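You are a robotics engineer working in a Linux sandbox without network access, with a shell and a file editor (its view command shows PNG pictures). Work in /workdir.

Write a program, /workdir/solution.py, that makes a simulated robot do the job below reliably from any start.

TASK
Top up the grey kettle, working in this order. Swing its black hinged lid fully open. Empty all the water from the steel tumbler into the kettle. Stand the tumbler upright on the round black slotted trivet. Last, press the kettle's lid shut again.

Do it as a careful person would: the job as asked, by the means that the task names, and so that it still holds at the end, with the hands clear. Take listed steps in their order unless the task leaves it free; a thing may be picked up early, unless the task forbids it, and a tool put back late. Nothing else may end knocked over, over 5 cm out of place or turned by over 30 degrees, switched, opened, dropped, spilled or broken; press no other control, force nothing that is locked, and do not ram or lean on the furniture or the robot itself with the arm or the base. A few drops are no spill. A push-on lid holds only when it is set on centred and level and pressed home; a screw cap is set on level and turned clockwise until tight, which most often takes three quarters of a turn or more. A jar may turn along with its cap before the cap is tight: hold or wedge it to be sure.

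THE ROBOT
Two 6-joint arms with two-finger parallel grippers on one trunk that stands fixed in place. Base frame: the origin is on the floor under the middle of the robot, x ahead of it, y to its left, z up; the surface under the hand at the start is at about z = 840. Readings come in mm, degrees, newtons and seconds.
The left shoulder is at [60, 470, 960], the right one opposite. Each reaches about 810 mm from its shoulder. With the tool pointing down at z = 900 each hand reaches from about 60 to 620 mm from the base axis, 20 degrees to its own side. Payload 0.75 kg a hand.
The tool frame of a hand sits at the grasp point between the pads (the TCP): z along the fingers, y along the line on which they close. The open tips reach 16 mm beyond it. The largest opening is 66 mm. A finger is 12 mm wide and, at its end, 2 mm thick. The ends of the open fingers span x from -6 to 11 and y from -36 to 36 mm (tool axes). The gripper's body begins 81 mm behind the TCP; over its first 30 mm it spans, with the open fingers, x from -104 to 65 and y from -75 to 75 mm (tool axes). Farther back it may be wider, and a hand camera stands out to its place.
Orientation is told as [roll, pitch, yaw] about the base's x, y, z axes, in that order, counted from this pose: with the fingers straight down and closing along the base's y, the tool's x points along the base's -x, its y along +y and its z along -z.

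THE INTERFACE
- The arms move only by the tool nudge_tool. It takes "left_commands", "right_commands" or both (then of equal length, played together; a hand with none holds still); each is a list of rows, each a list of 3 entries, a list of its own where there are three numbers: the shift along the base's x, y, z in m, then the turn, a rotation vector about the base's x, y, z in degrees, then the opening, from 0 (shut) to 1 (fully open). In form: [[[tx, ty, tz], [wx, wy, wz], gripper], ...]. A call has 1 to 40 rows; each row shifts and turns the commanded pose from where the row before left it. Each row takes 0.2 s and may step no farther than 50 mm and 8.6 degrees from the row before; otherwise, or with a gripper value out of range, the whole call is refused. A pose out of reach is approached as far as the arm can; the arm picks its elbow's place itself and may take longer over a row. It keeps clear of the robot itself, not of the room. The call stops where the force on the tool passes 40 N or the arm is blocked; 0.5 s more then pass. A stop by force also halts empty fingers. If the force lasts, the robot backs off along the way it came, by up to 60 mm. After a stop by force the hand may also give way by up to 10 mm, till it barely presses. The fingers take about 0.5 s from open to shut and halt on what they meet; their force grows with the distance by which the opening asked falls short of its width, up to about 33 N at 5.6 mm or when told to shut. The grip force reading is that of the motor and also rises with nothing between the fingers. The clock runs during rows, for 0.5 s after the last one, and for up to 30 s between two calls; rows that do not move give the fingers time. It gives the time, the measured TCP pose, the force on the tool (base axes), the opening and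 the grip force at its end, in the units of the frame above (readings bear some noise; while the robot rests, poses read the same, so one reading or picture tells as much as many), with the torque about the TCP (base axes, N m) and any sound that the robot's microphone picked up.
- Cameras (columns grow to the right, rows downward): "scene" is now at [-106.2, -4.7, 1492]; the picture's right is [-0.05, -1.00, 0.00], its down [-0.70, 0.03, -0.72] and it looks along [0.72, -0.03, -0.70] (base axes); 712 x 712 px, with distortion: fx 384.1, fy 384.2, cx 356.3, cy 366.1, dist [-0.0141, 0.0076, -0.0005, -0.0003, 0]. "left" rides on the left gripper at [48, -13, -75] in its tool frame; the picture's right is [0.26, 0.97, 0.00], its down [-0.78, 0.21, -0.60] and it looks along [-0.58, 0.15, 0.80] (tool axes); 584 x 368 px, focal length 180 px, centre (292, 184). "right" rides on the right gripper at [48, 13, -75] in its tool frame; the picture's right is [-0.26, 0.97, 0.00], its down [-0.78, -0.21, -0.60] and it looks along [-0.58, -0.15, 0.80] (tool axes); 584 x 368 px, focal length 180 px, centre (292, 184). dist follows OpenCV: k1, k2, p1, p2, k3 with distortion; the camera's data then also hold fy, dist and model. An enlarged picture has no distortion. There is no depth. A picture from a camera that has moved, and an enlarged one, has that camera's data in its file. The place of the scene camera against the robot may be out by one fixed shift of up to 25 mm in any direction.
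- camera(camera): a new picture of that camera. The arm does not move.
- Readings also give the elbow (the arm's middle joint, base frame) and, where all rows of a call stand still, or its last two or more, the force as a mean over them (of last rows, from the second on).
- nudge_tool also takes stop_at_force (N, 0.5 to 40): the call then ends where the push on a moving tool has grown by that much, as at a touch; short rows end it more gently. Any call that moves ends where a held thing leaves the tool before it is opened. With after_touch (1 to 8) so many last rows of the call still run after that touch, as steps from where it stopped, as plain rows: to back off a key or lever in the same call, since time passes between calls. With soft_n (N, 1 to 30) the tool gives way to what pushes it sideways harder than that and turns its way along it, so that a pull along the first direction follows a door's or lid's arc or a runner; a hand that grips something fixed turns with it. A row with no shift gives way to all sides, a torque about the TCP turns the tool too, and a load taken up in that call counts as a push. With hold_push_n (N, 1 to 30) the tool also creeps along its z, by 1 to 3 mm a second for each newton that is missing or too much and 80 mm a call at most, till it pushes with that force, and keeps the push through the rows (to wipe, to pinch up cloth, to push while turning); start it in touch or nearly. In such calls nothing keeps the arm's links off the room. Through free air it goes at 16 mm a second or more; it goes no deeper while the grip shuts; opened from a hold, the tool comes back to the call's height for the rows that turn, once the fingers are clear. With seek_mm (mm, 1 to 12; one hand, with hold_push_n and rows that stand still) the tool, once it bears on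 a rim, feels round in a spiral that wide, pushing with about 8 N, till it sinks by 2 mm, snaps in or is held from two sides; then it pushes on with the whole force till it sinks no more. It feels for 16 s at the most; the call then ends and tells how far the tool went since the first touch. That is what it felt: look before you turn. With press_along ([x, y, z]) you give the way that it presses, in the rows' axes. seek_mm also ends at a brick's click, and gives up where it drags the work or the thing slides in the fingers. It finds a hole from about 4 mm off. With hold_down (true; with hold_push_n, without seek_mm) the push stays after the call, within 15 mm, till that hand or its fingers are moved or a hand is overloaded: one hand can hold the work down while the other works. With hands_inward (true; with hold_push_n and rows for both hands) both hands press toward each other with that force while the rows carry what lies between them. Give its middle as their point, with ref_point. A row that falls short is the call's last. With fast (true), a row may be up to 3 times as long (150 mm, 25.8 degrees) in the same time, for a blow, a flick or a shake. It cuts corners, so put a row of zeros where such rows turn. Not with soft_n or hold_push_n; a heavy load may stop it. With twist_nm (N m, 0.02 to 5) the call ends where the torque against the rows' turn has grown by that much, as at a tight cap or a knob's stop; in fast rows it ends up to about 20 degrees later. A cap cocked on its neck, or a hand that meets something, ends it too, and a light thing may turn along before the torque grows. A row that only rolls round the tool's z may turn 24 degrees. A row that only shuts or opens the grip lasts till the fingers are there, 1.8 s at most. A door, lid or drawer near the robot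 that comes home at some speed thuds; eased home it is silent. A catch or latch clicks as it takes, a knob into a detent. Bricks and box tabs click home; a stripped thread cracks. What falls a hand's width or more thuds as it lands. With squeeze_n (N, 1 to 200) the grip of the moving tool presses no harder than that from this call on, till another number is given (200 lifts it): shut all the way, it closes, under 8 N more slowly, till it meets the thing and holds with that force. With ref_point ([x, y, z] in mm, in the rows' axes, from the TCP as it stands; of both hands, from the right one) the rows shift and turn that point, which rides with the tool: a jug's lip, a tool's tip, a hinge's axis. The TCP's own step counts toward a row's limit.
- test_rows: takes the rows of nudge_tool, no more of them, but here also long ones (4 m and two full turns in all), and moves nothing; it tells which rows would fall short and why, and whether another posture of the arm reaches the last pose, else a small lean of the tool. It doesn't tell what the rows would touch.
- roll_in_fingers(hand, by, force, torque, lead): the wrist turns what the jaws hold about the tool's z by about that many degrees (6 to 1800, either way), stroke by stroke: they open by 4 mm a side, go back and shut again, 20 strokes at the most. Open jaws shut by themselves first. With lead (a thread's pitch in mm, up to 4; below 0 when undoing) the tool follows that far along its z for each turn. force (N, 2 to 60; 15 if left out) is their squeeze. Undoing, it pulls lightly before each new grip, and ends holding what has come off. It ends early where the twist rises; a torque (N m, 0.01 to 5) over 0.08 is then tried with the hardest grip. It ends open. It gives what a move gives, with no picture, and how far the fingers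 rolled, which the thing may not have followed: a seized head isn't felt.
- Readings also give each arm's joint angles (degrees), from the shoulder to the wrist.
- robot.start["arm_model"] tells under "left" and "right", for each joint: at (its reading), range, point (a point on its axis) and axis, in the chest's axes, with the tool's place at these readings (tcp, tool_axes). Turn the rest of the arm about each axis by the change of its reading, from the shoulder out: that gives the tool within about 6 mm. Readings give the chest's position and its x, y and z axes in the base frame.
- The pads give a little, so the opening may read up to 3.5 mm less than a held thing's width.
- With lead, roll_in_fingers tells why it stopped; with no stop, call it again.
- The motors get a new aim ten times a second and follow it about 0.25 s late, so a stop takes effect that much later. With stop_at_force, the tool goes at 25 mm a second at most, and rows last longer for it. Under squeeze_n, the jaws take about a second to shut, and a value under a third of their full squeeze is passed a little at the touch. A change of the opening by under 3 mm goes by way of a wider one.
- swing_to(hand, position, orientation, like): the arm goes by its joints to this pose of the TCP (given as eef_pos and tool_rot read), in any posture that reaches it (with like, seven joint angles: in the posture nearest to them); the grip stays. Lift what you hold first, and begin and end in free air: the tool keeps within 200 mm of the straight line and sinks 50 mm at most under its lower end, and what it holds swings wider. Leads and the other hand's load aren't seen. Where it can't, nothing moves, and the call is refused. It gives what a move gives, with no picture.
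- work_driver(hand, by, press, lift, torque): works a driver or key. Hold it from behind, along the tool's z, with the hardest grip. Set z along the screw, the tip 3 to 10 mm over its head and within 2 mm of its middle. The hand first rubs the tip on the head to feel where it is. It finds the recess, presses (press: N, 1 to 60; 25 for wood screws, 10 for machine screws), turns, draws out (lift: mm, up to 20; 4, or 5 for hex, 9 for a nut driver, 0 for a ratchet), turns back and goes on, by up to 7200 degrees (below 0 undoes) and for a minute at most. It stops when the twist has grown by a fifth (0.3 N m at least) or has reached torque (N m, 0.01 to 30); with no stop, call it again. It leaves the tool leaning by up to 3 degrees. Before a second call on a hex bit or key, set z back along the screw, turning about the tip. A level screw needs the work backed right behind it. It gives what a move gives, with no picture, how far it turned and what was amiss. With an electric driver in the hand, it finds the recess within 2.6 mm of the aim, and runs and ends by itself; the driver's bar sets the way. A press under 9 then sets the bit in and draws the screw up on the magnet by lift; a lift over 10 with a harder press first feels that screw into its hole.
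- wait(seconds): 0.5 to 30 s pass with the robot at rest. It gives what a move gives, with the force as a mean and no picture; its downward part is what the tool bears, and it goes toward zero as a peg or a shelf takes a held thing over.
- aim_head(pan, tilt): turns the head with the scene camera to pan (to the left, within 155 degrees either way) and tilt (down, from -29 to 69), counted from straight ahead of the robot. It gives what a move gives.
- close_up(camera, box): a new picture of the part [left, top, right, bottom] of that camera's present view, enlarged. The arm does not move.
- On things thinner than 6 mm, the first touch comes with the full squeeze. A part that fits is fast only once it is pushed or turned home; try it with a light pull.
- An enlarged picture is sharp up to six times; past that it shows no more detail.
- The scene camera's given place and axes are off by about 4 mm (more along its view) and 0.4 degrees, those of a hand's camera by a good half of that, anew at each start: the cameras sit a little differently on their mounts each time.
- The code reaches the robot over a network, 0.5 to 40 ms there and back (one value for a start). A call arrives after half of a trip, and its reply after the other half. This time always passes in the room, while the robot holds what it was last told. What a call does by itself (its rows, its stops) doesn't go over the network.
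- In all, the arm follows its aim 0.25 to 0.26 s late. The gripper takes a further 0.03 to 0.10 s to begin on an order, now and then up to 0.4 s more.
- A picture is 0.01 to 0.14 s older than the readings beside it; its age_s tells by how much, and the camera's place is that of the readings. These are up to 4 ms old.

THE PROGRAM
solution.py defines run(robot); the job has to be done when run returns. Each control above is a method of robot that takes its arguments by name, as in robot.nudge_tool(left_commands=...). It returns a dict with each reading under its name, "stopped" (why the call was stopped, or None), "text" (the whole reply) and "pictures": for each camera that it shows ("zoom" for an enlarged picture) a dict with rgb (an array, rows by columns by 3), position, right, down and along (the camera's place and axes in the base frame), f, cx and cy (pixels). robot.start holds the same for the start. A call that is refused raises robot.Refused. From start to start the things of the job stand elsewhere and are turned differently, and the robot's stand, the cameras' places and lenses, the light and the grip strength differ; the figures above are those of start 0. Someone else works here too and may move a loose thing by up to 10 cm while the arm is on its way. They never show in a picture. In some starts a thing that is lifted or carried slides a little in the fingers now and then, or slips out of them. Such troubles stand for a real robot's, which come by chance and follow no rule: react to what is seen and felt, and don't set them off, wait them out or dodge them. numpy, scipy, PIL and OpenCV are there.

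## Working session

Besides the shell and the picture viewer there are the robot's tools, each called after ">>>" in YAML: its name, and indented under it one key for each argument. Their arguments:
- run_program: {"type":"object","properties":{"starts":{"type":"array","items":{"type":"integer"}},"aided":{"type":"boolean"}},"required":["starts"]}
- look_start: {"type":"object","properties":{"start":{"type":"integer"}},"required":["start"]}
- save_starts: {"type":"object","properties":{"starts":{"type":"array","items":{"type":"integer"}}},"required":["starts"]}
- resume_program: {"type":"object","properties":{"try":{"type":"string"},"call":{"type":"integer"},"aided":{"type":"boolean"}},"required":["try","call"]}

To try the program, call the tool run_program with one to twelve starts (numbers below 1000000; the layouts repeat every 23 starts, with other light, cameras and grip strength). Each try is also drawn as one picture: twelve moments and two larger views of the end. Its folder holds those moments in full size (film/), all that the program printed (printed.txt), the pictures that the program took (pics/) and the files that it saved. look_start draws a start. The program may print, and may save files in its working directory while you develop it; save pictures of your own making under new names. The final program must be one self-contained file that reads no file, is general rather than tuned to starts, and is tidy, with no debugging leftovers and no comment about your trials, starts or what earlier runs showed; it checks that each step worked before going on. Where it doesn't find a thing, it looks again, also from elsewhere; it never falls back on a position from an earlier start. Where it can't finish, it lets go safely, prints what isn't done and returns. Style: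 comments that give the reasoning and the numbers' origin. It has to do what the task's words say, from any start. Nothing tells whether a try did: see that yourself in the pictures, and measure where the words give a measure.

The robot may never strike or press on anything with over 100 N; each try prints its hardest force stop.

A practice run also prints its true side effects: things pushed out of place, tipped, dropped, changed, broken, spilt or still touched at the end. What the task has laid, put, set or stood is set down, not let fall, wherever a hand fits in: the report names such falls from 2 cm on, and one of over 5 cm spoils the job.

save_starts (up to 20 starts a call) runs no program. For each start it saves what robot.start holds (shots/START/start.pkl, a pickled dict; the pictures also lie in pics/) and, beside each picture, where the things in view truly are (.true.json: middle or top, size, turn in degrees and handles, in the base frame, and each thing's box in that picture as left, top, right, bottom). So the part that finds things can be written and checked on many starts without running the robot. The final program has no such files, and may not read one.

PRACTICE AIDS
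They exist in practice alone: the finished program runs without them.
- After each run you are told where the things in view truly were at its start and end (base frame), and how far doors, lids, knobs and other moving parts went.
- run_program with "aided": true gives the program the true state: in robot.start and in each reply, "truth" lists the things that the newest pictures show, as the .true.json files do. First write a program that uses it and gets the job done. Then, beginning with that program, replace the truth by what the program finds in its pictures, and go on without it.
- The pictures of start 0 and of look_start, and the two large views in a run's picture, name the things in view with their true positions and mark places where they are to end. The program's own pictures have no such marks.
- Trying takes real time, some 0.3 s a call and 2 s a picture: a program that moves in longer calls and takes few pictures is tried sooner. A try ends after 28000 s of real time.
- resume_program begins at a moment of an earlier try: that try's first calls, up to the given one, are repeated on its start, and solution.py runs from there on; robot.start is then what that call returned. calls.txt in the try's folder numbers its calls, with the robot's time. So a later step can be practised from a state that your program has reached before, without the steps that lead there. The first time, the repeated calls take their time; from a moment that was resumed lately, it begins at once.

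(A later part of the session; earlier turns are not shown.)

```bash
cd /workdir && ls && wc -l src/* && cat dev/mk.sh && cat src/80_job.py
```

```text
__pycache__
dev
pics
runs
shots
solution.py
src
start0
  150 src/10_geometry.py
  271 src/20_arm.py
  158 src/30_calibration.py
  249 src/40_shapes.py
  394 src/50_plans.py
  225 src/60_eyes.py
  463 src/80_job.py
 1910 total
#!/bin/bash
cd /workdir; cat src/[0-8]*.py dev/trace.py $1 > solution.py; python3 -m py_compile solution.py


# ------------------------------------------------------------------ the job

def cheapest(plans, what):
    plans = [plan for plan in plans if plan]
    if not plans:
        raise Setback("neither arm can " + what)
    return min(plans, key=lambda plan: plan.cost)


class Job:
    # The left arm's postures for the calibration. They turn every joint far both ways, and
    # show the hand camera much of the counter from above the things on it.
    POSTURES = np.array([[-27.0, -8, 82, 0, 106, 0], [-57, -4, 79, 0, 71, 60],
                         [-57, -4, 79, 0, 71, -60], [-35, -44, 141, 0, 49, 0],
                         [-26, -36, 124, -137, -48, -115], [7, -6, 106, -97, 66, -104],
                         [7, 29, 52, -70, 113, -12], [8, 9, 76, 7, 55, 148],
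                         [-44, 18, 51, 72, 103, 140], [-62, 12, 59, 138, -58, 86],
                         [2, -5, 100, 105, -83, 128]])
    # Its posture for a look with the hand camera: the counter's middle shows beside the fingers.
    LOOKOUT = np.array([-57.0, -6, 80, 0, 73, 0])

    def __init__(self, robot):
        self.robot = robot
        self.arms = [Arm(robot, side) for side in SIDES]
        self.calibration = Calibration(self.arms)
        self.eyes = Eyes(robot, self.arms, self.calibration)
        self.kettle = self.tumbler = self.trivet = None
        self.full = True

    @property
    def holder(self):
        return next((arm for arm in self.arms if arm.hold), None)

    # -- looking

    def things(self):
        """What stands on the counter, as last seen."""
        return [thing for thing in (self.kettle, self.trivet, None if self.holder else self.tumbler)
                if thing]

    def spot(self, names, owner=None):
        """Look for these things with one camera. Gives the names of those that it misses."""
        def tumbler(x, y):
            return Tumbler(x, y, self.trivet.level(x, y) if self.trivet else COUNTER)

        missing = []
        for name in names:
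            # The kettle's rim looks like the trivet and its handle like the tumbler, and the
            # tumbler's sides run across the trivet's slats.
            make, others = dict(kettle=(Kettle, []), tumbler=(tumbler, [self.kettle]),
                                trivet=(Trivet, [self.kettle, not self.holder and self.tumbler]))[name]
            hidden = self.eyes.held() + [other for other in others if other]
            thing = self.eyes.find(make, hidden, getattr(self, name), owner)
            if thing:
                setattr(self, name, thing)
            else:
                missing.append(name)
        return missing

    def look(self):
        """Find all the things anew, with the hands out of the way. What the scene camera
        misses is looked for from above, with the hand cameras."""
        self.park()
        missing = self.spot(["kettle", "trivet"] + ([] if self.holder else ["tumbler"]))
        for arm in self.arms:
            if missing and not arm.hold:
                self.travel(arm, arm.like_left(self.LOOKOUT))
                missing = self.spot(missing, arm)
                self.park()
        if missing:
            raise Setback("not found: " + ", ".join(missing))

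    def confirm(self, name, arm=None):
        """See that a thing is still where it was planned for; someone may have moved it."""
        before = getattr(self, name)
        now = self.eyes.follow(before, arm)
        if now is None:
            self.spot([name])               # so that the arm gets round it on its way back
            if name == "kettle":
                self.kettle.lid = before.lid
            raise Setback(f"the {name} is not where it was")
        setattr(self, name, now)

    # -- moving

    def travel(self, arm, goal):
        """Go to these joint readings, round the things, with no water in the hand."""
        body = arm.hold.body() if arm.hold else hand_points(OPENING)
        path = free_path(arm, goal, body, self.things())
        if path is None:
            raise Setback(f"the {arm.side} arm has no free way")
        arm.swing(path)

    def park(self):
        for arm in self.arms:
            if arm.hold:
                self.carry(arm.hold.pose(arm.shoulder + [[380, 0, 40]], np.eye(3)[None]))
            elif abs(arm.q - arm.home).max() > 3:
                self.travel(arm, arm.home)

    def calibrate(self):
        if not self.calibration.sightings:
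            # The scene camera may be 25 mm off in height, and outlines then 4 % off in size.
            for rise in (0, -16, 16, 0):
                self.calibration.errors[2] = rise
                if not self.spot(["kettle"]):
                    self.eyes.gauge(self.kettle)
                    break
            self.look()
            self.calibration.make_map(self.eyes.counter(), [thing.hull() for thing in self.things()])
        # Seven postures settle an arm's errors. If too few serve, they are tried turned aside.
        for turn, arm in itertools.product((0, -10, 10), self.arms):
            for posture in self.POSTURES if self.calibration.count(arm) < 7 else []:
                goal = arm.like_left(posture + [turn, 0, 0, 0, 0, 0])
                path = free_path(arm, goal, hand_points(OPENING), self.things())
                if path is not None:
                    arm.swing(path)
                    arm.take(self.robot.wait(seconds=1))    # the joints creep on for a moment
                    self.calibration.sight(arm)
            self.park()
        self.calibration.solve()
        if min(self.calibration.count(arm) for arm in self.arms) < 5:
            raise Trouble("the hand cameras do not find the counter's pattern")
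        self.look()

    # -- the lid

    def swing_lid(self, closing):
        if self.holder:
            self.set_aside(self.holder)
        plans = [way.plan(arm, self.kettle, closing) for arm in self.arms
                 for way in (KnobPinch, FingerLift)]
        plan = cheapest(plans, "work the lid")
        (self.swing_by_knob if isinstance(plan, KnobPinch) else self.swing_by_edge)(plan, closing)
        self.look()

    def swing_by_knob(self, pinch, closing):
        arm, lid = pinch.arm, self.kettle.lid
        arm.set_grip(pinch.WIDTH)
        self.travel(arm, arm.joints(*pinch.pose(self.kettle, lid, pinch.BACK)))
        self.confirm("kettle", arm)
        kettle = self.kettle
        try:
            for backs, pace in (([40, 20, 15], (15, 4)), ([7, 0], (6, 4))):
                arm.move(pinch.pose(kettle, np.full(len(backs), lid), np.array(backs)), pace)
                arm.settle(*pinch.pose(kettle, lid, backs[-1]))
            # A light pinch lets the knob turn a little in it, and tugs less at the kettle.
            arm.set_grip(0, squeeze_n=6)
            if not 17 < arm.opening < 29:
                raise Setback("the fingers missed the knob")
            # The arc starts from where the hand has truly got to.
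            (tcp, tool), (meant_tcp, meant_tool) = arm.pose(), pinch.pose(kettle, lid)
            shift, turn = meant_tool.T @ (tcp - meant_tcp), meant_tool.T @ tool
            # The last degrees are taken without learning, since the lid may be at its stop.
            stages = [np.linspace(lid, 4, 14), [0.0]] if closing else [np.linspace(lid, 78, 14), [81.0], [83.0]]
            for stage, lids in enumerate(stages):
                tcps, tools = pinch.pose(kettle, np.array(lids))
                try:
                    arm.move((tcps + apply(tools, shift), tools @ turn), (5, 3), stage > 0)
                except Setback:
                    if stage:               # at the stop the knob may well slip from the pinch
                        break
                    raise
                finally:
                    lid = pinch.lid_at(kettle, arm.pose()[0] - arm.pose()[1] @ turn.T @ shift)
        finally:
            arm.set_grip(pinch.WIDTH)
            kettle.lid = lid
            arm.move(pinch.pose(kettle, np.full(3, lid), np.array([20, 40, pinch.BACK])), (10, 4))

    def swing_by_edge(self, lift, closing):
        arm, tables = lift.arm, lift.SHUTS if closing else lift.OPENS
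        near, swing, off = [np.array(table, float) for table in tables.values()]
        arm.set_grip(near[0, 4])
        self.travel(arm, arm.joints(*lift.pose(self.kettle, near[0])))
        self.confirm("kettle", arm)
        kettle = self.kettle
        for rows, pace in ((near[:2], (15, 4)), (near[1:], (5, 3))):
            arm.move(lift.pose(kettle, finer(rows, 3)), pace)
            arm.settle(*lift.pose(kettle, rows[-1]))
        if not closing:
            swing = np.vstack([swing, swing[-1] + [4, 0, 0, 0, 0], swing[-1] + [7, 0, 0, 0, 0]])
        for rows in zip(swing, swing[1:]):
            arm.grip = rows[1][4] / OPENING
            arm.move(lift.pose(kettle, finer(rows, 2)[1:]), (4, 3), touching=True)
        kettle.lid = off[-1, 0]
        arm.move(lift.pose(kettle, finer(off, 3)[1:]), (6, 3), touching=True)

    def open_lid(self):
        # The lid's angle is seen to a degree, but only to three where the lid faces the camera.
        for short in (1.5, 3, 4):
            if self.kettle.lid > self.kettle.OPEN - short:
                return
            self.swing_lid(closing=False)
        raise Setback("the lid is not fully open")

    def shut_lid(self):
        if self.kettle.lid > 10:
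            self.swing_lid(closing=True)
        if self.kettle.lid > 10:
            raise Setback("the lid is still open")
        press = cheapest([Press.plan(arm, self.kettle) for arm in self.arms], "press the lid")
        arm = press.arm
        arm.set_grip(0)
        self.travel(arm, arm.joints(*press.pose(self.kettle, press.WAIT)))
        self.confirm("kettle")
        try:
            pressed = self.lower(arm, lambda up: press.pose(self.kettle, up))
        finally:
            arm.move(press.pose(self.kettle, np.array([press.WAIT])), (10, 4), touching=True)
        self.look()
        if not pressed or self.kettle.lid > 3:
            raise Setback("the lid is not pressed home")

    def lower(self, arm, pose):
        """Go down through pose(up) till something bears the hand. Gives whether it does.

        The force reading is mostly friction, so a touch shows better in the hand's staying
        behind its aim. The arm is soft: 6 mm behind is a push of about 5 N.
        """
        arm.move(pose(np.array([14.0])), (10, 4))
        arm.settle(*pose(14.0))
        for up in np.arange(6.0, -20, -4):
            arm.move(pose(np.array([up])), (5, 4), touching=True)
            if arm.pose()[0][2] - pose(up)[0][2] > 6:
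                return True
        return False

    # -- the tumbler

    def stands(self, arm, place, hold):
        under = self.trivet.level(*place[:2]) > COUNTER
        return Stand.plans(arm, place, hold, [self.kettle] + ([] if under else [self.trivet]))[:4]

    def on_trivet(self):
        return self.trivet.place + Trivet.HEIGHT * UP

    def check_hold(self, arm):
        """See that the tumbler is in the hand, and how it sits there."""
        if not arm.grips_tumbler():
            self.let_go(arm)
            raise Setback("the tumbler is not in the hand")
        arm.hold = self.eyes.in_hand(arm)

    def pick_up(self, stand):
        arm, hold = stand.arm, Hold()
        arm.set_grip(OPENING)
        self.travel(arm, arm.joints(*stand.pose(hold, *stand.SIDEWAYS[0])))
        self.confirm("tumbler")
        stand.place = self.tumbler.place
        arm.move(stand.pose(hold, np.array([78, 70]), np.array([45, 4])), (15, 4))
        arm.settle(*stand.pose(hold, 70, 0))
        self.confirm("tumbler", arm)
        stand.place = self.tumbler.place
        try:
            # The open fingers pass the tumbler by 4 mm on each side, so the aim is made good
            # just before their tips reach it.
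            arm.move(stand.pose(hold, np.array([60, 50, 42]), 0), (8, 4))
            arm.settle(*stand.pose(hold, 42, 0))
            arm.move(stand.pose(hold, np.array([30, 15, 0]), 0), (5, 4))
            arm.set_grip(0, squeeze_n=30)
            if not arm.grips_tumbler():
                raise Setback("the fingers missed the tumbler")
        except Setback:
            self.let_go(arm)
            raise
        arm.hold, arm.load = hold, 0.2 if self.full else 0.08
        arm.move(stand.pose(hold, 0, np.array([15, 35, stand.LIFT])), (6, 4))
        self.check_hold(arm)

    def let_go(self, arm):
        """Open the hand, and if it is as low as the tumbler, draw it back level and then up."""
        arm.relax()
        arm.set_grip(OPENING)
        arm.hold, arm.load = None, 0.0
        tcp, tool = arm.pose()
        if tcp[2] < COUNTER + Trivet.HEIGHT + Tumbler.HEIGHT + 20:
            back, up = finer(Stand.SIDEWAYS[::-1], 2)[1:].T
            way = apply(rot_z(atan2(tool[1, 2], tool[0, 2])), vec(-back, 0, up + back / 20))
            arm.move((tcp + way, [tool] * len(way)), (8, 4))

    def carry(self, onward):
        """Bring the tumbler to the first of these poses of the hand."""
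        arm = self.holder
        path, _ = level_path(arm, arm.q, arm.hold, onward, self.things())
        if path is not None:
            arm.follow(path, (20, 4))
        elif self.full:
            raise Setback("there is no level way for the tumbler")
        else:
            self.travel(arm, arm.joints(onward[0][0], onward[1][0]))
        self.check_hold(arm)

    def put_down(self, stand):
        arm = stand.arm
        self.carry(stand.away(arm.hold))
        if stand.place[2] > COUNTER:
            self.confirm("trivet")
            stand.place = self.on_trivet()
        hold = arm.hold.for_standing()
        if not self.lower(arm, lambda up: stand.pose(hold, 0, up)):
            arm.move(stand.pose(hold, 0, np.array([stand.LIFT])), (10, 4))
            raise Setback("nothing bears the tumbler")
        self.tumbler = Tumbler(*stand.place)
        self.let_go(arm)
        self.look()

    def route(self, uses, onward):
        """The cheapest of the uses that the tumbler can be brought to, with the way to pick it
        up for that (None if it is in the hand). onward(use, hold) gives a use's poses."""
        hold = self.holder.hold if self.holder else Hold()
        pairs = [(use.cost, None, use) for use in uses if use.arm.hold]
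        for arm in [] if self.holder else self.arms:
            pairs += [(stand.cost + use.cost, stand, use)
                      for stand in self.stands(arm, self.tumbler.place, hold)
                      for use in uses if use.arm is arm]
        winner, lowest = None, np.inf
        for cost, stand, use in sorted(pairs, key=lambda pair: pair[0]):
            if cost + 1 >= lowest:
                break
            q = stand.lifted(hold) if stand else use.arm.q
            if self.full:
                cost += level_path(use.arm, q, hold, onward(use, hold), [self.kettle, self.trivet])[1]
            if cost < lowest:
                winner, lowest = (stand, use), cost
        return winner

    def set_aside(self, giver, taker=None):
        """Stand the tumbler on bare counter, where the taker or else the giver can take it."""
        # The places lie between the arms, a finger's width clear of the kettle and the trivet.
        places = self.calibration.level_places(45)
        places = places[(places[:, 0] < 450) & (abs(places[:, 1]) < 220)]
        uses = []
        for place in places[(self.kettle.to_body(places) > 70) & (self.trivet.distance(places) > 55)]:
            takes = self.stands(taker or giver, place, Hold())
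            for stand in self.stands(giver, place, giver.hold or Hold())[:2] if takes else []:
                stand.cost += takes[0].cost
                uses.append(stand)
        route = self.route(sorted(uses, key=lambda use: use.cost)[:8], Stand.away)
        if not route:
            raise Setback("there is no place to stand the tumbler meanwhile")
        if route[0]:
            self.pick_up(route[0])
        self.put_down(route[1])

    def fetch(self, plans, onward):
        """Get the tumbler into a hand that can do one of plans(arm, hold). Gives that plan."""
        for _ in range(2):
            uses = [use for arm in self.arms for use in plans(arm, arm.hold or Hold())]
            route = self.route(uses, onward)
            if route and route[0]:
                self.pick_up(route[0])
                route = self.route(plans(self.holder, self.holder.hold), onward)
            if route:
                return route[1]
            taker = cheapest(uses, "bring the tumbler there").arm
            self.set_aside(self.holder or self.arms[taker is self.arms[0]], taker)
        raise Setback("the tumbler could not be fetched")

    def empty_tumbler(self):
        def plans(arm, hold):
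            pours = Pour.plans(arm, self.kettle, hold)
            # An arm that cannot reach the trivet afterwards has to pass the tumbler on.
            puts = [stand.cost for stand in self.stands(arm, self.on_trivet(), hold)]
            for pour in pours:
                pour.cost += min(puts + [4])
            return pours

        def onward(pour, hold):
            return pour.poses(self.kettle, hold, pour.TILTS)

        if self.kettle.lid < 70:
            self.open_lid()
        pour = self.fetch(plans, onward)
        self.carry(onward(pour, pour.arm.hold))
        self.tip_out(pour)

    def tip_out(self, pour):
        arm, trail = pour.arm, [pour.arm.q]

        def check(tilt):
            self.confirm("kettle")
            if not pour.suits(self.kettle, tilt):
                raise Setback("the tumbler has slid in the fingers")

        def tip(start, end, pace):
            poses = pour.poses(self.kettle, arm.hold, np.linspace(start, end, 12))
            trail.extend(arm.joint_path(*poses, near=arm.q))
            arm.move(poses, pace)

        try:
            check(0)
            tip(0, pour.FLOWING, (12, 4))
            self.check_hold(arm)
            check(pour.FLOWING)
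            tip(pour.FLOWING, pour.FLOWING, (6, 2))     # to where these last looks put it
            arm.settle(*pour.poses(self.kettle, arm.hold, pour.FLOWING), within=2)
            # Tipped by 8 degrees a second, it gives a thin stream that does not splash.
            tip(pour.FLOWING, 75, (6, 1.6))
            arm.load = 0.12
            tip(75, pour.TILTS[-1], (8, 2))
            arm.load = 0.08
            arm.take(self.robot.wait(seconds=2))
            self.check_hold(arm)
            # Its wall flares outward, so no water can stay once its axis is past level.
            if acos(arm.hold.tumbler(*arm.pose()).axes[2, 2]) < 98:
                raise Setback("the tumbler has not tipped far enough")
            self.full = False
        finally:
            # The joints can always go back the way they came, however the tumbler has slid.
            arm.follow(trail[norm(np.array(trail) - arm.q).argmin()::-1], (14, 4))

    def stand_tumbler(self):
        def stands():
            return not self.holder and norm(self.tumbler.place - self.on_trivet()) < 35

        if not stands():
            self.put_down(self.fetch(lambda arm, hold: self.stands(arm, self.on_trivet(), hold), Stand.away))
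        if not stands():
            raise Setback("the tumbler does not stand on the trivet")

    # -- the whole

    def do(self, step):
        """Do a step, and after a setback look again and try anew."""
        for attempt in range(6):
            try:
                if attempt and self.holder:
                    self.holder.set_grip(0)
                    self.check_hold(self.holder)
                if attempt:
                    self.look()
                return step()
            except Setback as setback:
                print("Setback:", setback)
        raise Trouble("too many setbacks")

    def withdraw(self):
        """Stand the tumbler down if it is in a hand, and take the hands away."""
        try:
            if self.holder:
                self.set_aside(self.holder)
            self.park()
        except (Trouble, self.robot.Refused) as trouble:
            print("The hands are not clear:", trouble)


def run(robot):
    job = Job(robot)
    steps = [(job.calibrate, "finding the things"), (job.open_lid, "opening the lid"),
             (job.empty_tumbler, "emptying the tumbler into the kettle"),
             (job.stand_tumbler, "standing the tumbler on the trivet"),
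             (job.shut_lid, "pressing the lid shut")]
    for index, (step, _) in enumerate(steps):
        try:
            job.do(step)
        except (Trouble, robot.Refused) as trouble:
            print(f"Stopped: {trouble}. Not done:", ", ".join(name for _, name in steps[index:]))
            job.withdraw()
            return
    print("Done.")
```

```bash
cd /workdir && cat src/10_geometry.py src/20_arm.py
```

```text
import copy
import functools
import itertools

import cv2
import numpy as np
from scipy.optimize import least_squares
from scipy.spatial.transform import Rotation

# Lengths are in mm and angles in degrees, in the robot's base frame unless said otherwise.
COUNTER = 840.0
UP = np.array([0.0, 0.0, 1.0])
SIDES = ("left", "right")


class Trouble(Exception):
    """A step that cannot be finished."""


class Setback(Trouble):
    """A step that went wrong, but may be tried again after a new look."""


# ------------------------------------------------------------------ geometry

def sin(angle):
    return np.sin(np.radians(angle))


def cos(angle):
    return np.cos(np.radians(angle))


def atan2(y, x):
    return np.degrees(np.arctan2(y, x))


def acos(value):
    return np.degrees(np.arccos(np.clip(value, -1, 1)))


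def wrap(angle):
    return (angle + 180) % 360 - 180


def norm(vectors):
    return np.linalg.norm(vectors, axis=-1)


def vec(x, y, z):
    return np.stack(np.broadcast_arrays(x, y, z), -1).astype(float)


def rot_y(angle):
    c, s = cos(angle), sin(angle)
    return np.stack([vec(c, 0, s), vec(0 * c, 1, 0), vec(-s, 0, c)], -2)


def rot_z(angle):
    c, s = cos(angle), sin(angle)
    return np.stack([vec(c, -s, 0), vec(s, c, 0), vec(0 * c, 0, 1)], -2)


def rot(vector):
    return Rotation.from_rotvec(vector, degrees=True).as_matrix()


def rotvec(matrix):
    return Rotation.from_matrix(matrix).as_rotvec(degrees=True)


def inv(matrix):
    return np.swapaxes(matrix, -1, -2)


def apply(matrix, vectors):
    return (matrix @ np.asarray(vectors, float)[..., None])[..., 0]


def placed(points, origins, axes):
    """Points of a body at each of these poses."""
    return origins[..., None, :] + points @ inv(axes)


def arc(radius, z, count, start=0, end=360):
    """Points on a circle about the z axis."""
    angle = np.linspace(start, end, count, axis=-1)
    return vec(radius * cos(angle), radius * sin(angle), z)


def finer(table, parts):
    """A table of waypoints with each step cut into so many parts."""
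    table = np.asarray(table, float)
    share = (np.arange(parts) / parts).reshape((-1,) + (1,) * table.ndim)
    steps = np.swapaxes(table[:-1] + share * (table[1:] - table[:-1]), 0, 1)
    return np.concatenate([steps.reshape((-1,) + table.shape[1:]), table[-1:]])


def choices(*options):
    """All combinations of the options, one flat array for each."""
    return [grid.ravel().astype(float) for grid in np.meshgrid(*options, indexing="ij")]


class View:
    """A picture with its camera. Pixel (0, 0) is the top left corner of the first pixel."""

    def __init__(self, rgb, position, axes, focal, centre):
        self.rgb, self.position, self.axes = rgb, position, axes
        self.focal, self.centre = focal, centre

    @classmethod
    def of(cls, picture):
        axes = np.array([picture["right"], picture["down"], picture["along"]], float).T
        return cls(np.asarray(picture["rgb"]), np.array(picture["position"], float), axes,
                   picture["f"], np.array([picture["cx"], picture["cy"]], float))

    def moved(self, error):
        """The same picture from a camera shifted by error[:3] and turned by error[3:]."""
        return View(self.rgb, self.position + error[:3], rot(error[3:]) @ self.axes,
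                    self.focal, self.centre)

    def depth(self, points):
        return (points - self.position) @ self.axes[:, 2]

    def pixel(self, points):
        local = (points - self.position) @ self.axes
        return self.centre + self.focal * local[..., :2] / np.maximum(local[..., 2:], 1.0)

    def on_level(self, pixels, z):
        """Where the rays through these pixels meet the level plane at height z."""
        flat = (pixels - self.centre) / self.focal
        ray = vec(flat[..., 0], flat[..., 1], 1) @ self.axes.T
        return self.position + ray * ((z - self.position[2]) / ray[..., 2])[..., None]

    def shows(self, points, margin=1):
        size = np.array(self.rgb.shape[1::-1])
        pixels = self.pixel(points)
        return (self.depth(points) > 10) & ((pixels > margin) & (pixels < size - margin)).all(-1)

    def sample(self, image, points):
        """The values of an image of this view at a 2-d array of points."""
        pixels = (self.pixel(points) - 0.5).astype(np.float32)
        return cv2.remap(image, pixels[..., 0], pixels[..., 1], cv2.INTER_LINEAR,
                         borderMode=cv2.BORDER_REPLICATE)

    def brightness(self, blur):
        """Log brightness, so that a step means the same contrast in any light."""
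        grey = self.rgb.astype(np.float32).mean(2)
        return np.log(cv2.GaussianBlur(grey, (0, 0), blur) + 12)


# ------------------------------------------------------------------ the arms

# Link sizes and joint ranges as robot.start["arm_model"] gives them. The joints are waist,
# shoulder, elbow, forearm roll, wrist pitch and hand roll; at zero all links point up.
UPPER_ARM = np.array([59.6, 0.0, 300.0])
FOREARM, HAND = 300.0, 199.7
FOOT = np.array([0.0, 0.0, -127.0])         # the arm's mounting plate, from the shoulder
# The ranges keep 5 degrees off the stops. The elbow stays bent by 35 degrees, because on a
# straighter arm the joints' friction alone reads as a force near the 40 N that ends a move.
JOINT_LOW = np.array([-170.0, -99, 35, -165, -100, -168])
JOINT_HIGH = np.array([170.0, 65, 170, 165, 121, 168])
OPENING = 66.0
MOST_ROWS = 40                              # in one call
TOOL_DOWN = np.diag([-1.0, 1, -1])          # the tool's axes where its orientation reads zero


def arm_links(q):
    """Elbow, wrist, TCP (all from the shoulder) and tool axes at these joint angles."""
    waist = rot_z(q[..., 0])
    elbow = apply(waist @ rot_y(q[..., 1]), UPPER_ARM)
    forearm = waist @ rot_y(q[..., 1] + q[..., 2])
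    wrist = elbow + FOREARM * forearm[..., 2]
    tool = forearm @ rot_z(q[..., 3]) @ rot_y(q[..., 4]) @ rot_z(q[..., 5])
    return elbow, wrist, wrist + HAND * tool[..., 2], tool


def arm_joints(tcp, tool, roll):
    """The elbow-up joint angles for a pose, with the forearm rolled least from `roll`.

    At a straight wrist the forearm's roll is undetermined. Within about 2 degrees of that it
    is left as it was, which costs less than a degree of the tool's direction.
    """
    wrist = tcp - HAND * tool[..., 2]
    upper, reach = norm(UPPER_ARM), norm(wrist)
    kink = atan2(UPPER_ARM[0], UPPER_ARM[2])
    waist = atan2(wrist[..., 1], wrist[..., 0])
    shoulder = (atan2(norm(wrist[..., :2]), wrist[..., 2]) - kink
                - acos((reach ** 2 + upper ** 2 - FOREARM ** 2) / (2 * reach * upper)))
    elbow = acos((reach ** 2 - upper ** 2 - FOREARM ** 2) / (2 * upper * FOREARM)) + kink
    m = inv(rot_z(waist) @ rot_y(shoulder + elbow)) @ tool
    bend = (1 - m[..., 2, 2] ** 2) ** 2
    change = wrap(2 * (atan2(m[..., 1, 2], m[..., 0, 2]) - roll)) / 2
    roll = roll + change * bend / (bend + sin(2) ** 4)
    m = rot_z(-roll) @ m
    pitch = atan2(m[..., 0, 2], m[..., 2, 2])
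    m = rot_y(-pitch) @ m
    return np.stack([waist, shoulder, elbow, roll, pitch, atan2(m[..., 1, 0], m[..., 0, 0])], -1)


def in_range(q, slack=0):
    return ((q > JOINT_LOW - slack) & (q < JOINT_HIGH + slack)).all(-1)


class Arm:
    """One arm: where its hand truly is, and moves that make up for friction and sag.

    The readings are off by a fixed error in each joint's zero, a lean of the mounting plate
    and the seat of the hand camera. These are unknown at first and are set by Calibration.
    """

    def __init__(self, robot, side):
        self.robot, self.side = robot, side
        self.sign = 1 if side == "right" else -1
        self.mirror = np.array([self.sign, 1, 1, self.sign, 1, self.sign])
        self.shoulder = np.array([60.0, -470.0 * self.sign, 960.0])
        self.zeros, self.lean, self.base = np.zeros(6), np.eye(3), self.shoulder
        self.seat = np.zeros(6)
        self.grip = 1.0
        self.hold, self.load = None, 0.0    # how the tumbler sits in the fingers, and its kg
        self.way = np.zeros(6)              # the way that each joint last moved
        self.take(robot.start)
        self.home = self.aim = self.q
        self.command = self.q + self.lead(self.q, self.way)
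        self.bias = np.zeros(6)             # what the commands need beyond their lead

    def set_errors(self, errors):
        self.zeros, self.seat = errors[:6], errors[11:]
        self.lean = rot([errors[6], errors[7], 0])
        self.base = self.shoulder + FOOT - self.lean @ FOOT + errors[8:11]

    def take(self, reply):
        """Note the readings of a reply."""
        self.q = np.delete(np.array(reply[self.side + "_joint angles"], float), 2) * self.mirror
        turn = Rotation.from_euler("xyz", reply[self.side + "_tool_rot"], degrees=True)
        self.reading = (self.q, np.array(reply[self.side + "_eef_pos"], float),
                        turn.as_matrix() @ TOOL_DOWN)
        self.opening = reply[self.side + "_opening"]
        self.force = np.array(reply[self.side + "_force"], float)
        self.reply = reply

    def grips_tumbler(self):
        """Shut on the tumbler, the fingers read 50 to 64 mm, by how high they hold it."""
        return 44 < self.opening < 65

    def like_left(self, posture):
        """This arm's mirror image of a posture of the left arm."""
        return posture * np.where([1, 0, 0, 1, 0, 1], -self.sign, 1)

    # -- true poses

    def links(self, q):
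        """True elbow, wrist, TCP and tool axes at these joint readings."""
        *points, tool = arm_links(q + self.zeros)
        return [self.base + apply(self.lean, point) for point in points] + [self.lean @ tool]

    def pose(self, reading=None):
        """The true TCP and tool axes. The pose reading is finer than the joint readings."""
        q, tcp, tool = reading or self.reading
        _, _, told_tcp, told_tool = arm_links(q)
        _, _, true_tcp, true_tool = self.links(q)
        turn = true_tool @ told_tool.T
        return true_tcp + turn @ (tcp - self.shoulder - told_tcp), turn @ tool

    def true_view(self, view, reading):
        """A picture of the hand camera with the camera where it truly was."""
        _, told_tcp, told_tool = reading
        tcp, tool = self.pose(reading)
        position = tcp + tool @ (told_tool.T @ (view.position - told_tcp) + self.seat[:3])
        axes = tool @ rot(self.seat[3:]) @ told_tool.T @ view.axes
        return View(view.rgb, position, axes, view.focal, view.centre)

    def axes(self, point, pitch, slant=0.0, roll=0.0):
        """Tool axes that point from the shoulder toward the point, pitched down, slanted to
        the left and rolled. With no slant the forearm needn't roll, so the wrist can pass
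        through its straight, singular posture."""
        local = apply(self.lean.T, point - self.base)
        heading = atan2(local[..., 1], local[..., 0]) + slant
        return self.lean @ rot_z(heading) @ rot_y(pitch + 90.0) @ rot_z(roll)

    def joints(self, tcp, tool, near=None):
        """Joint readings for a true pose, with the forearm rolled little or as in near."""
        roll = 0.0 if near is None else near[..., 3] + self.zeros[3]
        return arm_joints(apply(self.lean.T, tcp - self.base), self.lean.T @ tool, roll) - self.zeros

    def joint_path(self, tcps, tools, near=None):
        """Joint readings along poses (first axis), each wrist posture near the one before."""
        path = []
        for tcp, tool in zip(tcps, tools):
            near = self.joints(tcp, tool, near)
            path.append(near)

    # -- moving

    def lead(self, q, way):
        """How far the command must be ahead of each joint to move it that way.

        Stepping the joints to and fro shows it. Friction leaves the shoulder and the elbow a
        play that grows with the torque that they bear, to 2.3 degrees or 20 mm at full stretch.
        The play is taken a little small, so that a joint that turns back does not overshoot.
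        """
        elbow, wrist, tcp, _ = [norm(point[:2]) / 1000 for point in arm_links(q)]
        # Torques in N m, from the kg that the links' ends bear.
        at_elbow = 9.81 * (1.25 * (wrist - elbow) + 0.4 * (tcp - wrist) + self.load * (tcp - elbow))
        at_shoulder = max(at_elbow + 9.81 * (2.1 + self.load) * elbow * np.sign(q[1] + 11.2), 1)
        forward = np.array([0.07, 0.3 - 0.085 * at_shoulder, 0.1 - 0.05 * at_elbow, 0.05, -0.05, 0.05])
        backward = -np.array([0.07, 0.45 + 0.265 * at_shoulder, 0.2 + 0.1 * at_elbow, 0.05, 0.2, 0.05])
        return (forward + backward) / 2 + way * (forward - backward) / 2

    def learn(self):
        """Take the error at rest in free air for a fault of the lead, and aim anew from here.

        The limits are the largest such faults. They keep a blocked hand from pushing ever harder.
        """
        limit = np.array([0.5, 0.8, 0.8, 2, 2, 2])
        self.bias = np.clip(self.command - self.q - self.lead(self.q, self.way), -limit, limit)
        self.aim = self.q

    def finish(self, reply):
        """Note how a move ended, and raise a Setback if it did not get there."""
        self.take(reply)
        stray = norm(arm_links(self.q)[2] - arm_links(self.aim)[2])
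        if reply["stopped"] or stray > 40 or abs(self.q - self.aim).max() > 40:
            self.aim, self.command, self.bias = self.q, self.q + self.lead(self.q, 0), np.zeros(6)
            raise Setback(f"the {self.side} arm did not get there ({reply['stopped']})")

    def swing(self, path):
        """Go straight in the joints through these postures. Rows are no good for changing the
        posture, since they can stall at a straight wrist. Short legs keep swing_to on the line."""
        for goal in path:
            legs = int(np.ceil(abs((goal - self.q) / [45, 45, 45, 90, 70, 180]).max() - 0.01))
            for q in np.linspace(self.q, goal, legs + 1)[1:]:
                self.way = np.where(abs(q - self.q) > 0.5, np.sign(q - self.q), self.way)
                command = q + self.lead(q, self.way)
                _, _, tcp, tool = arm_links(command)
                turn = Rotation.from_matrix(tool @ TOOL_DOWN).as_euler("xyz", degrees=True)
                try:
                    reply = self.robot.swing_to(
                        hand=self.side, position=(self.shoulder + tcp).tolist(),
                        orientation=turn.tolist(), like=np.insert(command * self.mirror, 2, 0).tolist())
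                except self.robot.Refused:
                    # swing_to wants more room than there is right beside a thing.
                    self.follow([q], (20, 6))
                    continue
                self.aim, self.command, self.bias = q, command, np.zeros(6)
                self.finish(reply)

    def send(self, steps, rest=1, relaxed=False, **options):
        """One call from the last aim through these joint readings."""
        commands, last = [self.command], self.aim
        for q in steps:
            moves = abs(q - last) > 0.1     # less than that is the readings' rounding
            self.way = np.where(moves, np.sign(q - last), self.way) * (not relaxed)
            last = np.where(moves, q, last)
            commands.append(q + self.lead(q, self.way) + self.bias)
        self.aim, self.command = steps[-1], commands[-1]
        _, _, tcps, tools = arm_links(np.array(commands))
        rows = []
        for shift, turn in zip(np.diff(tcps, axis=0), rotvec(tools[1:] @ inv(tools[:-1]))):
            parts = int(max(norm(shift) / 48, norm(turn) / 8.4)) + 1
            rows += [[(shift / parts / 1000).tolist(), (turn / parts).tolist(), self.grip]] * parts
        rows += [[[0, 0, 0], [0, 0, 0], self.grip]] * rest
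        for first in range(0, len(rows), MOST_ROWS):
            part = {self.side + "_commands": rows[first:first + MOST_ROWS]}
            reply = self.robot.nudge_tool(**part, **options)
            if reply["stopped"]:
                break
        self.finish(reply)

    def follow(self, path, pace, touching=False):
        """Go along a joint path at pace = (mm, degrees) a row, easing in and out."""
        if not touching:
            self.learn()
        path = np.vstack([self.aim, path])
        _, _, tcps, tools = arm_links(path)
        length = np.maximum(norm(np.diff(tcps, axis=0)) / pace[0],
                            norm(rotvec(tools[1:] @ inv(tools[:-1]))) / pace[1])
        length = np.maximum(length, abs(np.diff(path, axis=0)).max(1) / 10)
        along = np.r_[0, np.cumsum(length + 1e-6)]
        # A call ends at rest, so each call's part is eased by itself, which takes spare rows.
        ends = np.linspace(0, along[-1], int(along[-1] / (MOST_ROWS - 6)) + 2)
        for start, end in zip(ends, ends[1:]):
            count = int(np.ceil(end - start + min(2, end - start)))
            speed = np.minimum(np.minimum(np.arange(count), np.arange(count)[::-1]) + 1, 3)
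            marks = start + (end - start) * np.cumsum(speed) / speed.sum()
            self.send(np.array([np.interp(marks, along, q) for q in path.T]).T)

    def move(self, poses, pace, touching=False):
        """Go through true poses = (TCPs, tool axes), unless a joint would pass its stop. A roll
        that goes beyond half a turn shows as a jump, and would turn the hand the wrong way."""
        path = self.joint_path(*poses, near=self.q)
        if not in_range(path, 8).all() or abs(np.diff([self.q, *path], axis=0)).max() > 120:
            raise Setback(f"the {self.side} arm cannot go that way from its posture")
        self.follow(path, pace, touching)

    def settle(self, tcp, tool, within=1.7, tries=8):
        """Work off what is left of the error at a true pose."""
        bias = self.bias
        for _ in range(tries):
            now_tcp, now_tool = self.pose()
            # A degree counts as 1.5 mm. The damping keeps a straight wrist from rolling.
            error = np.r_[tcp - now_tcp, 1.5 * rotvec(tool @ now_tool.T)]
            if norm(error[:3]) < within and norm(error[3:]) < 1.2 * within:
                return
            _, _, tcps, tools = self.links(self.q + np.vstack([np.zeros(6), np.eye(6)]))
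            jacobian = np.vstack([(tcps[1:] - tcps[0]).T, 1.5 * rotvec(tools[1:] @ tools[0].T).T])
            step = np.linalg.solve(jacobian.T @ jacobian + 0.05 * np.eye(6), jacobian.T @ error)
            self.learn()
            self.send([self.q + 0.8 * step], rest=2)
        # The hand rests on something, and the push on that is no fault of the lead.
        self.bias = bias

    def set_grip(self, opening, **options):
        """Work the fingers. The arm waits midway in its play, where it does not creep."""
        self.grip = float(np.clip(opening / OPENING, 0, 1))
        self.send([self.aim], rest=6, relaxed=True, **options)

    def relax(self):
        """Stop pushing: aim at where the arm is, midway within the play of its friction."""
        self.send([self.q], relaxed=True)
```

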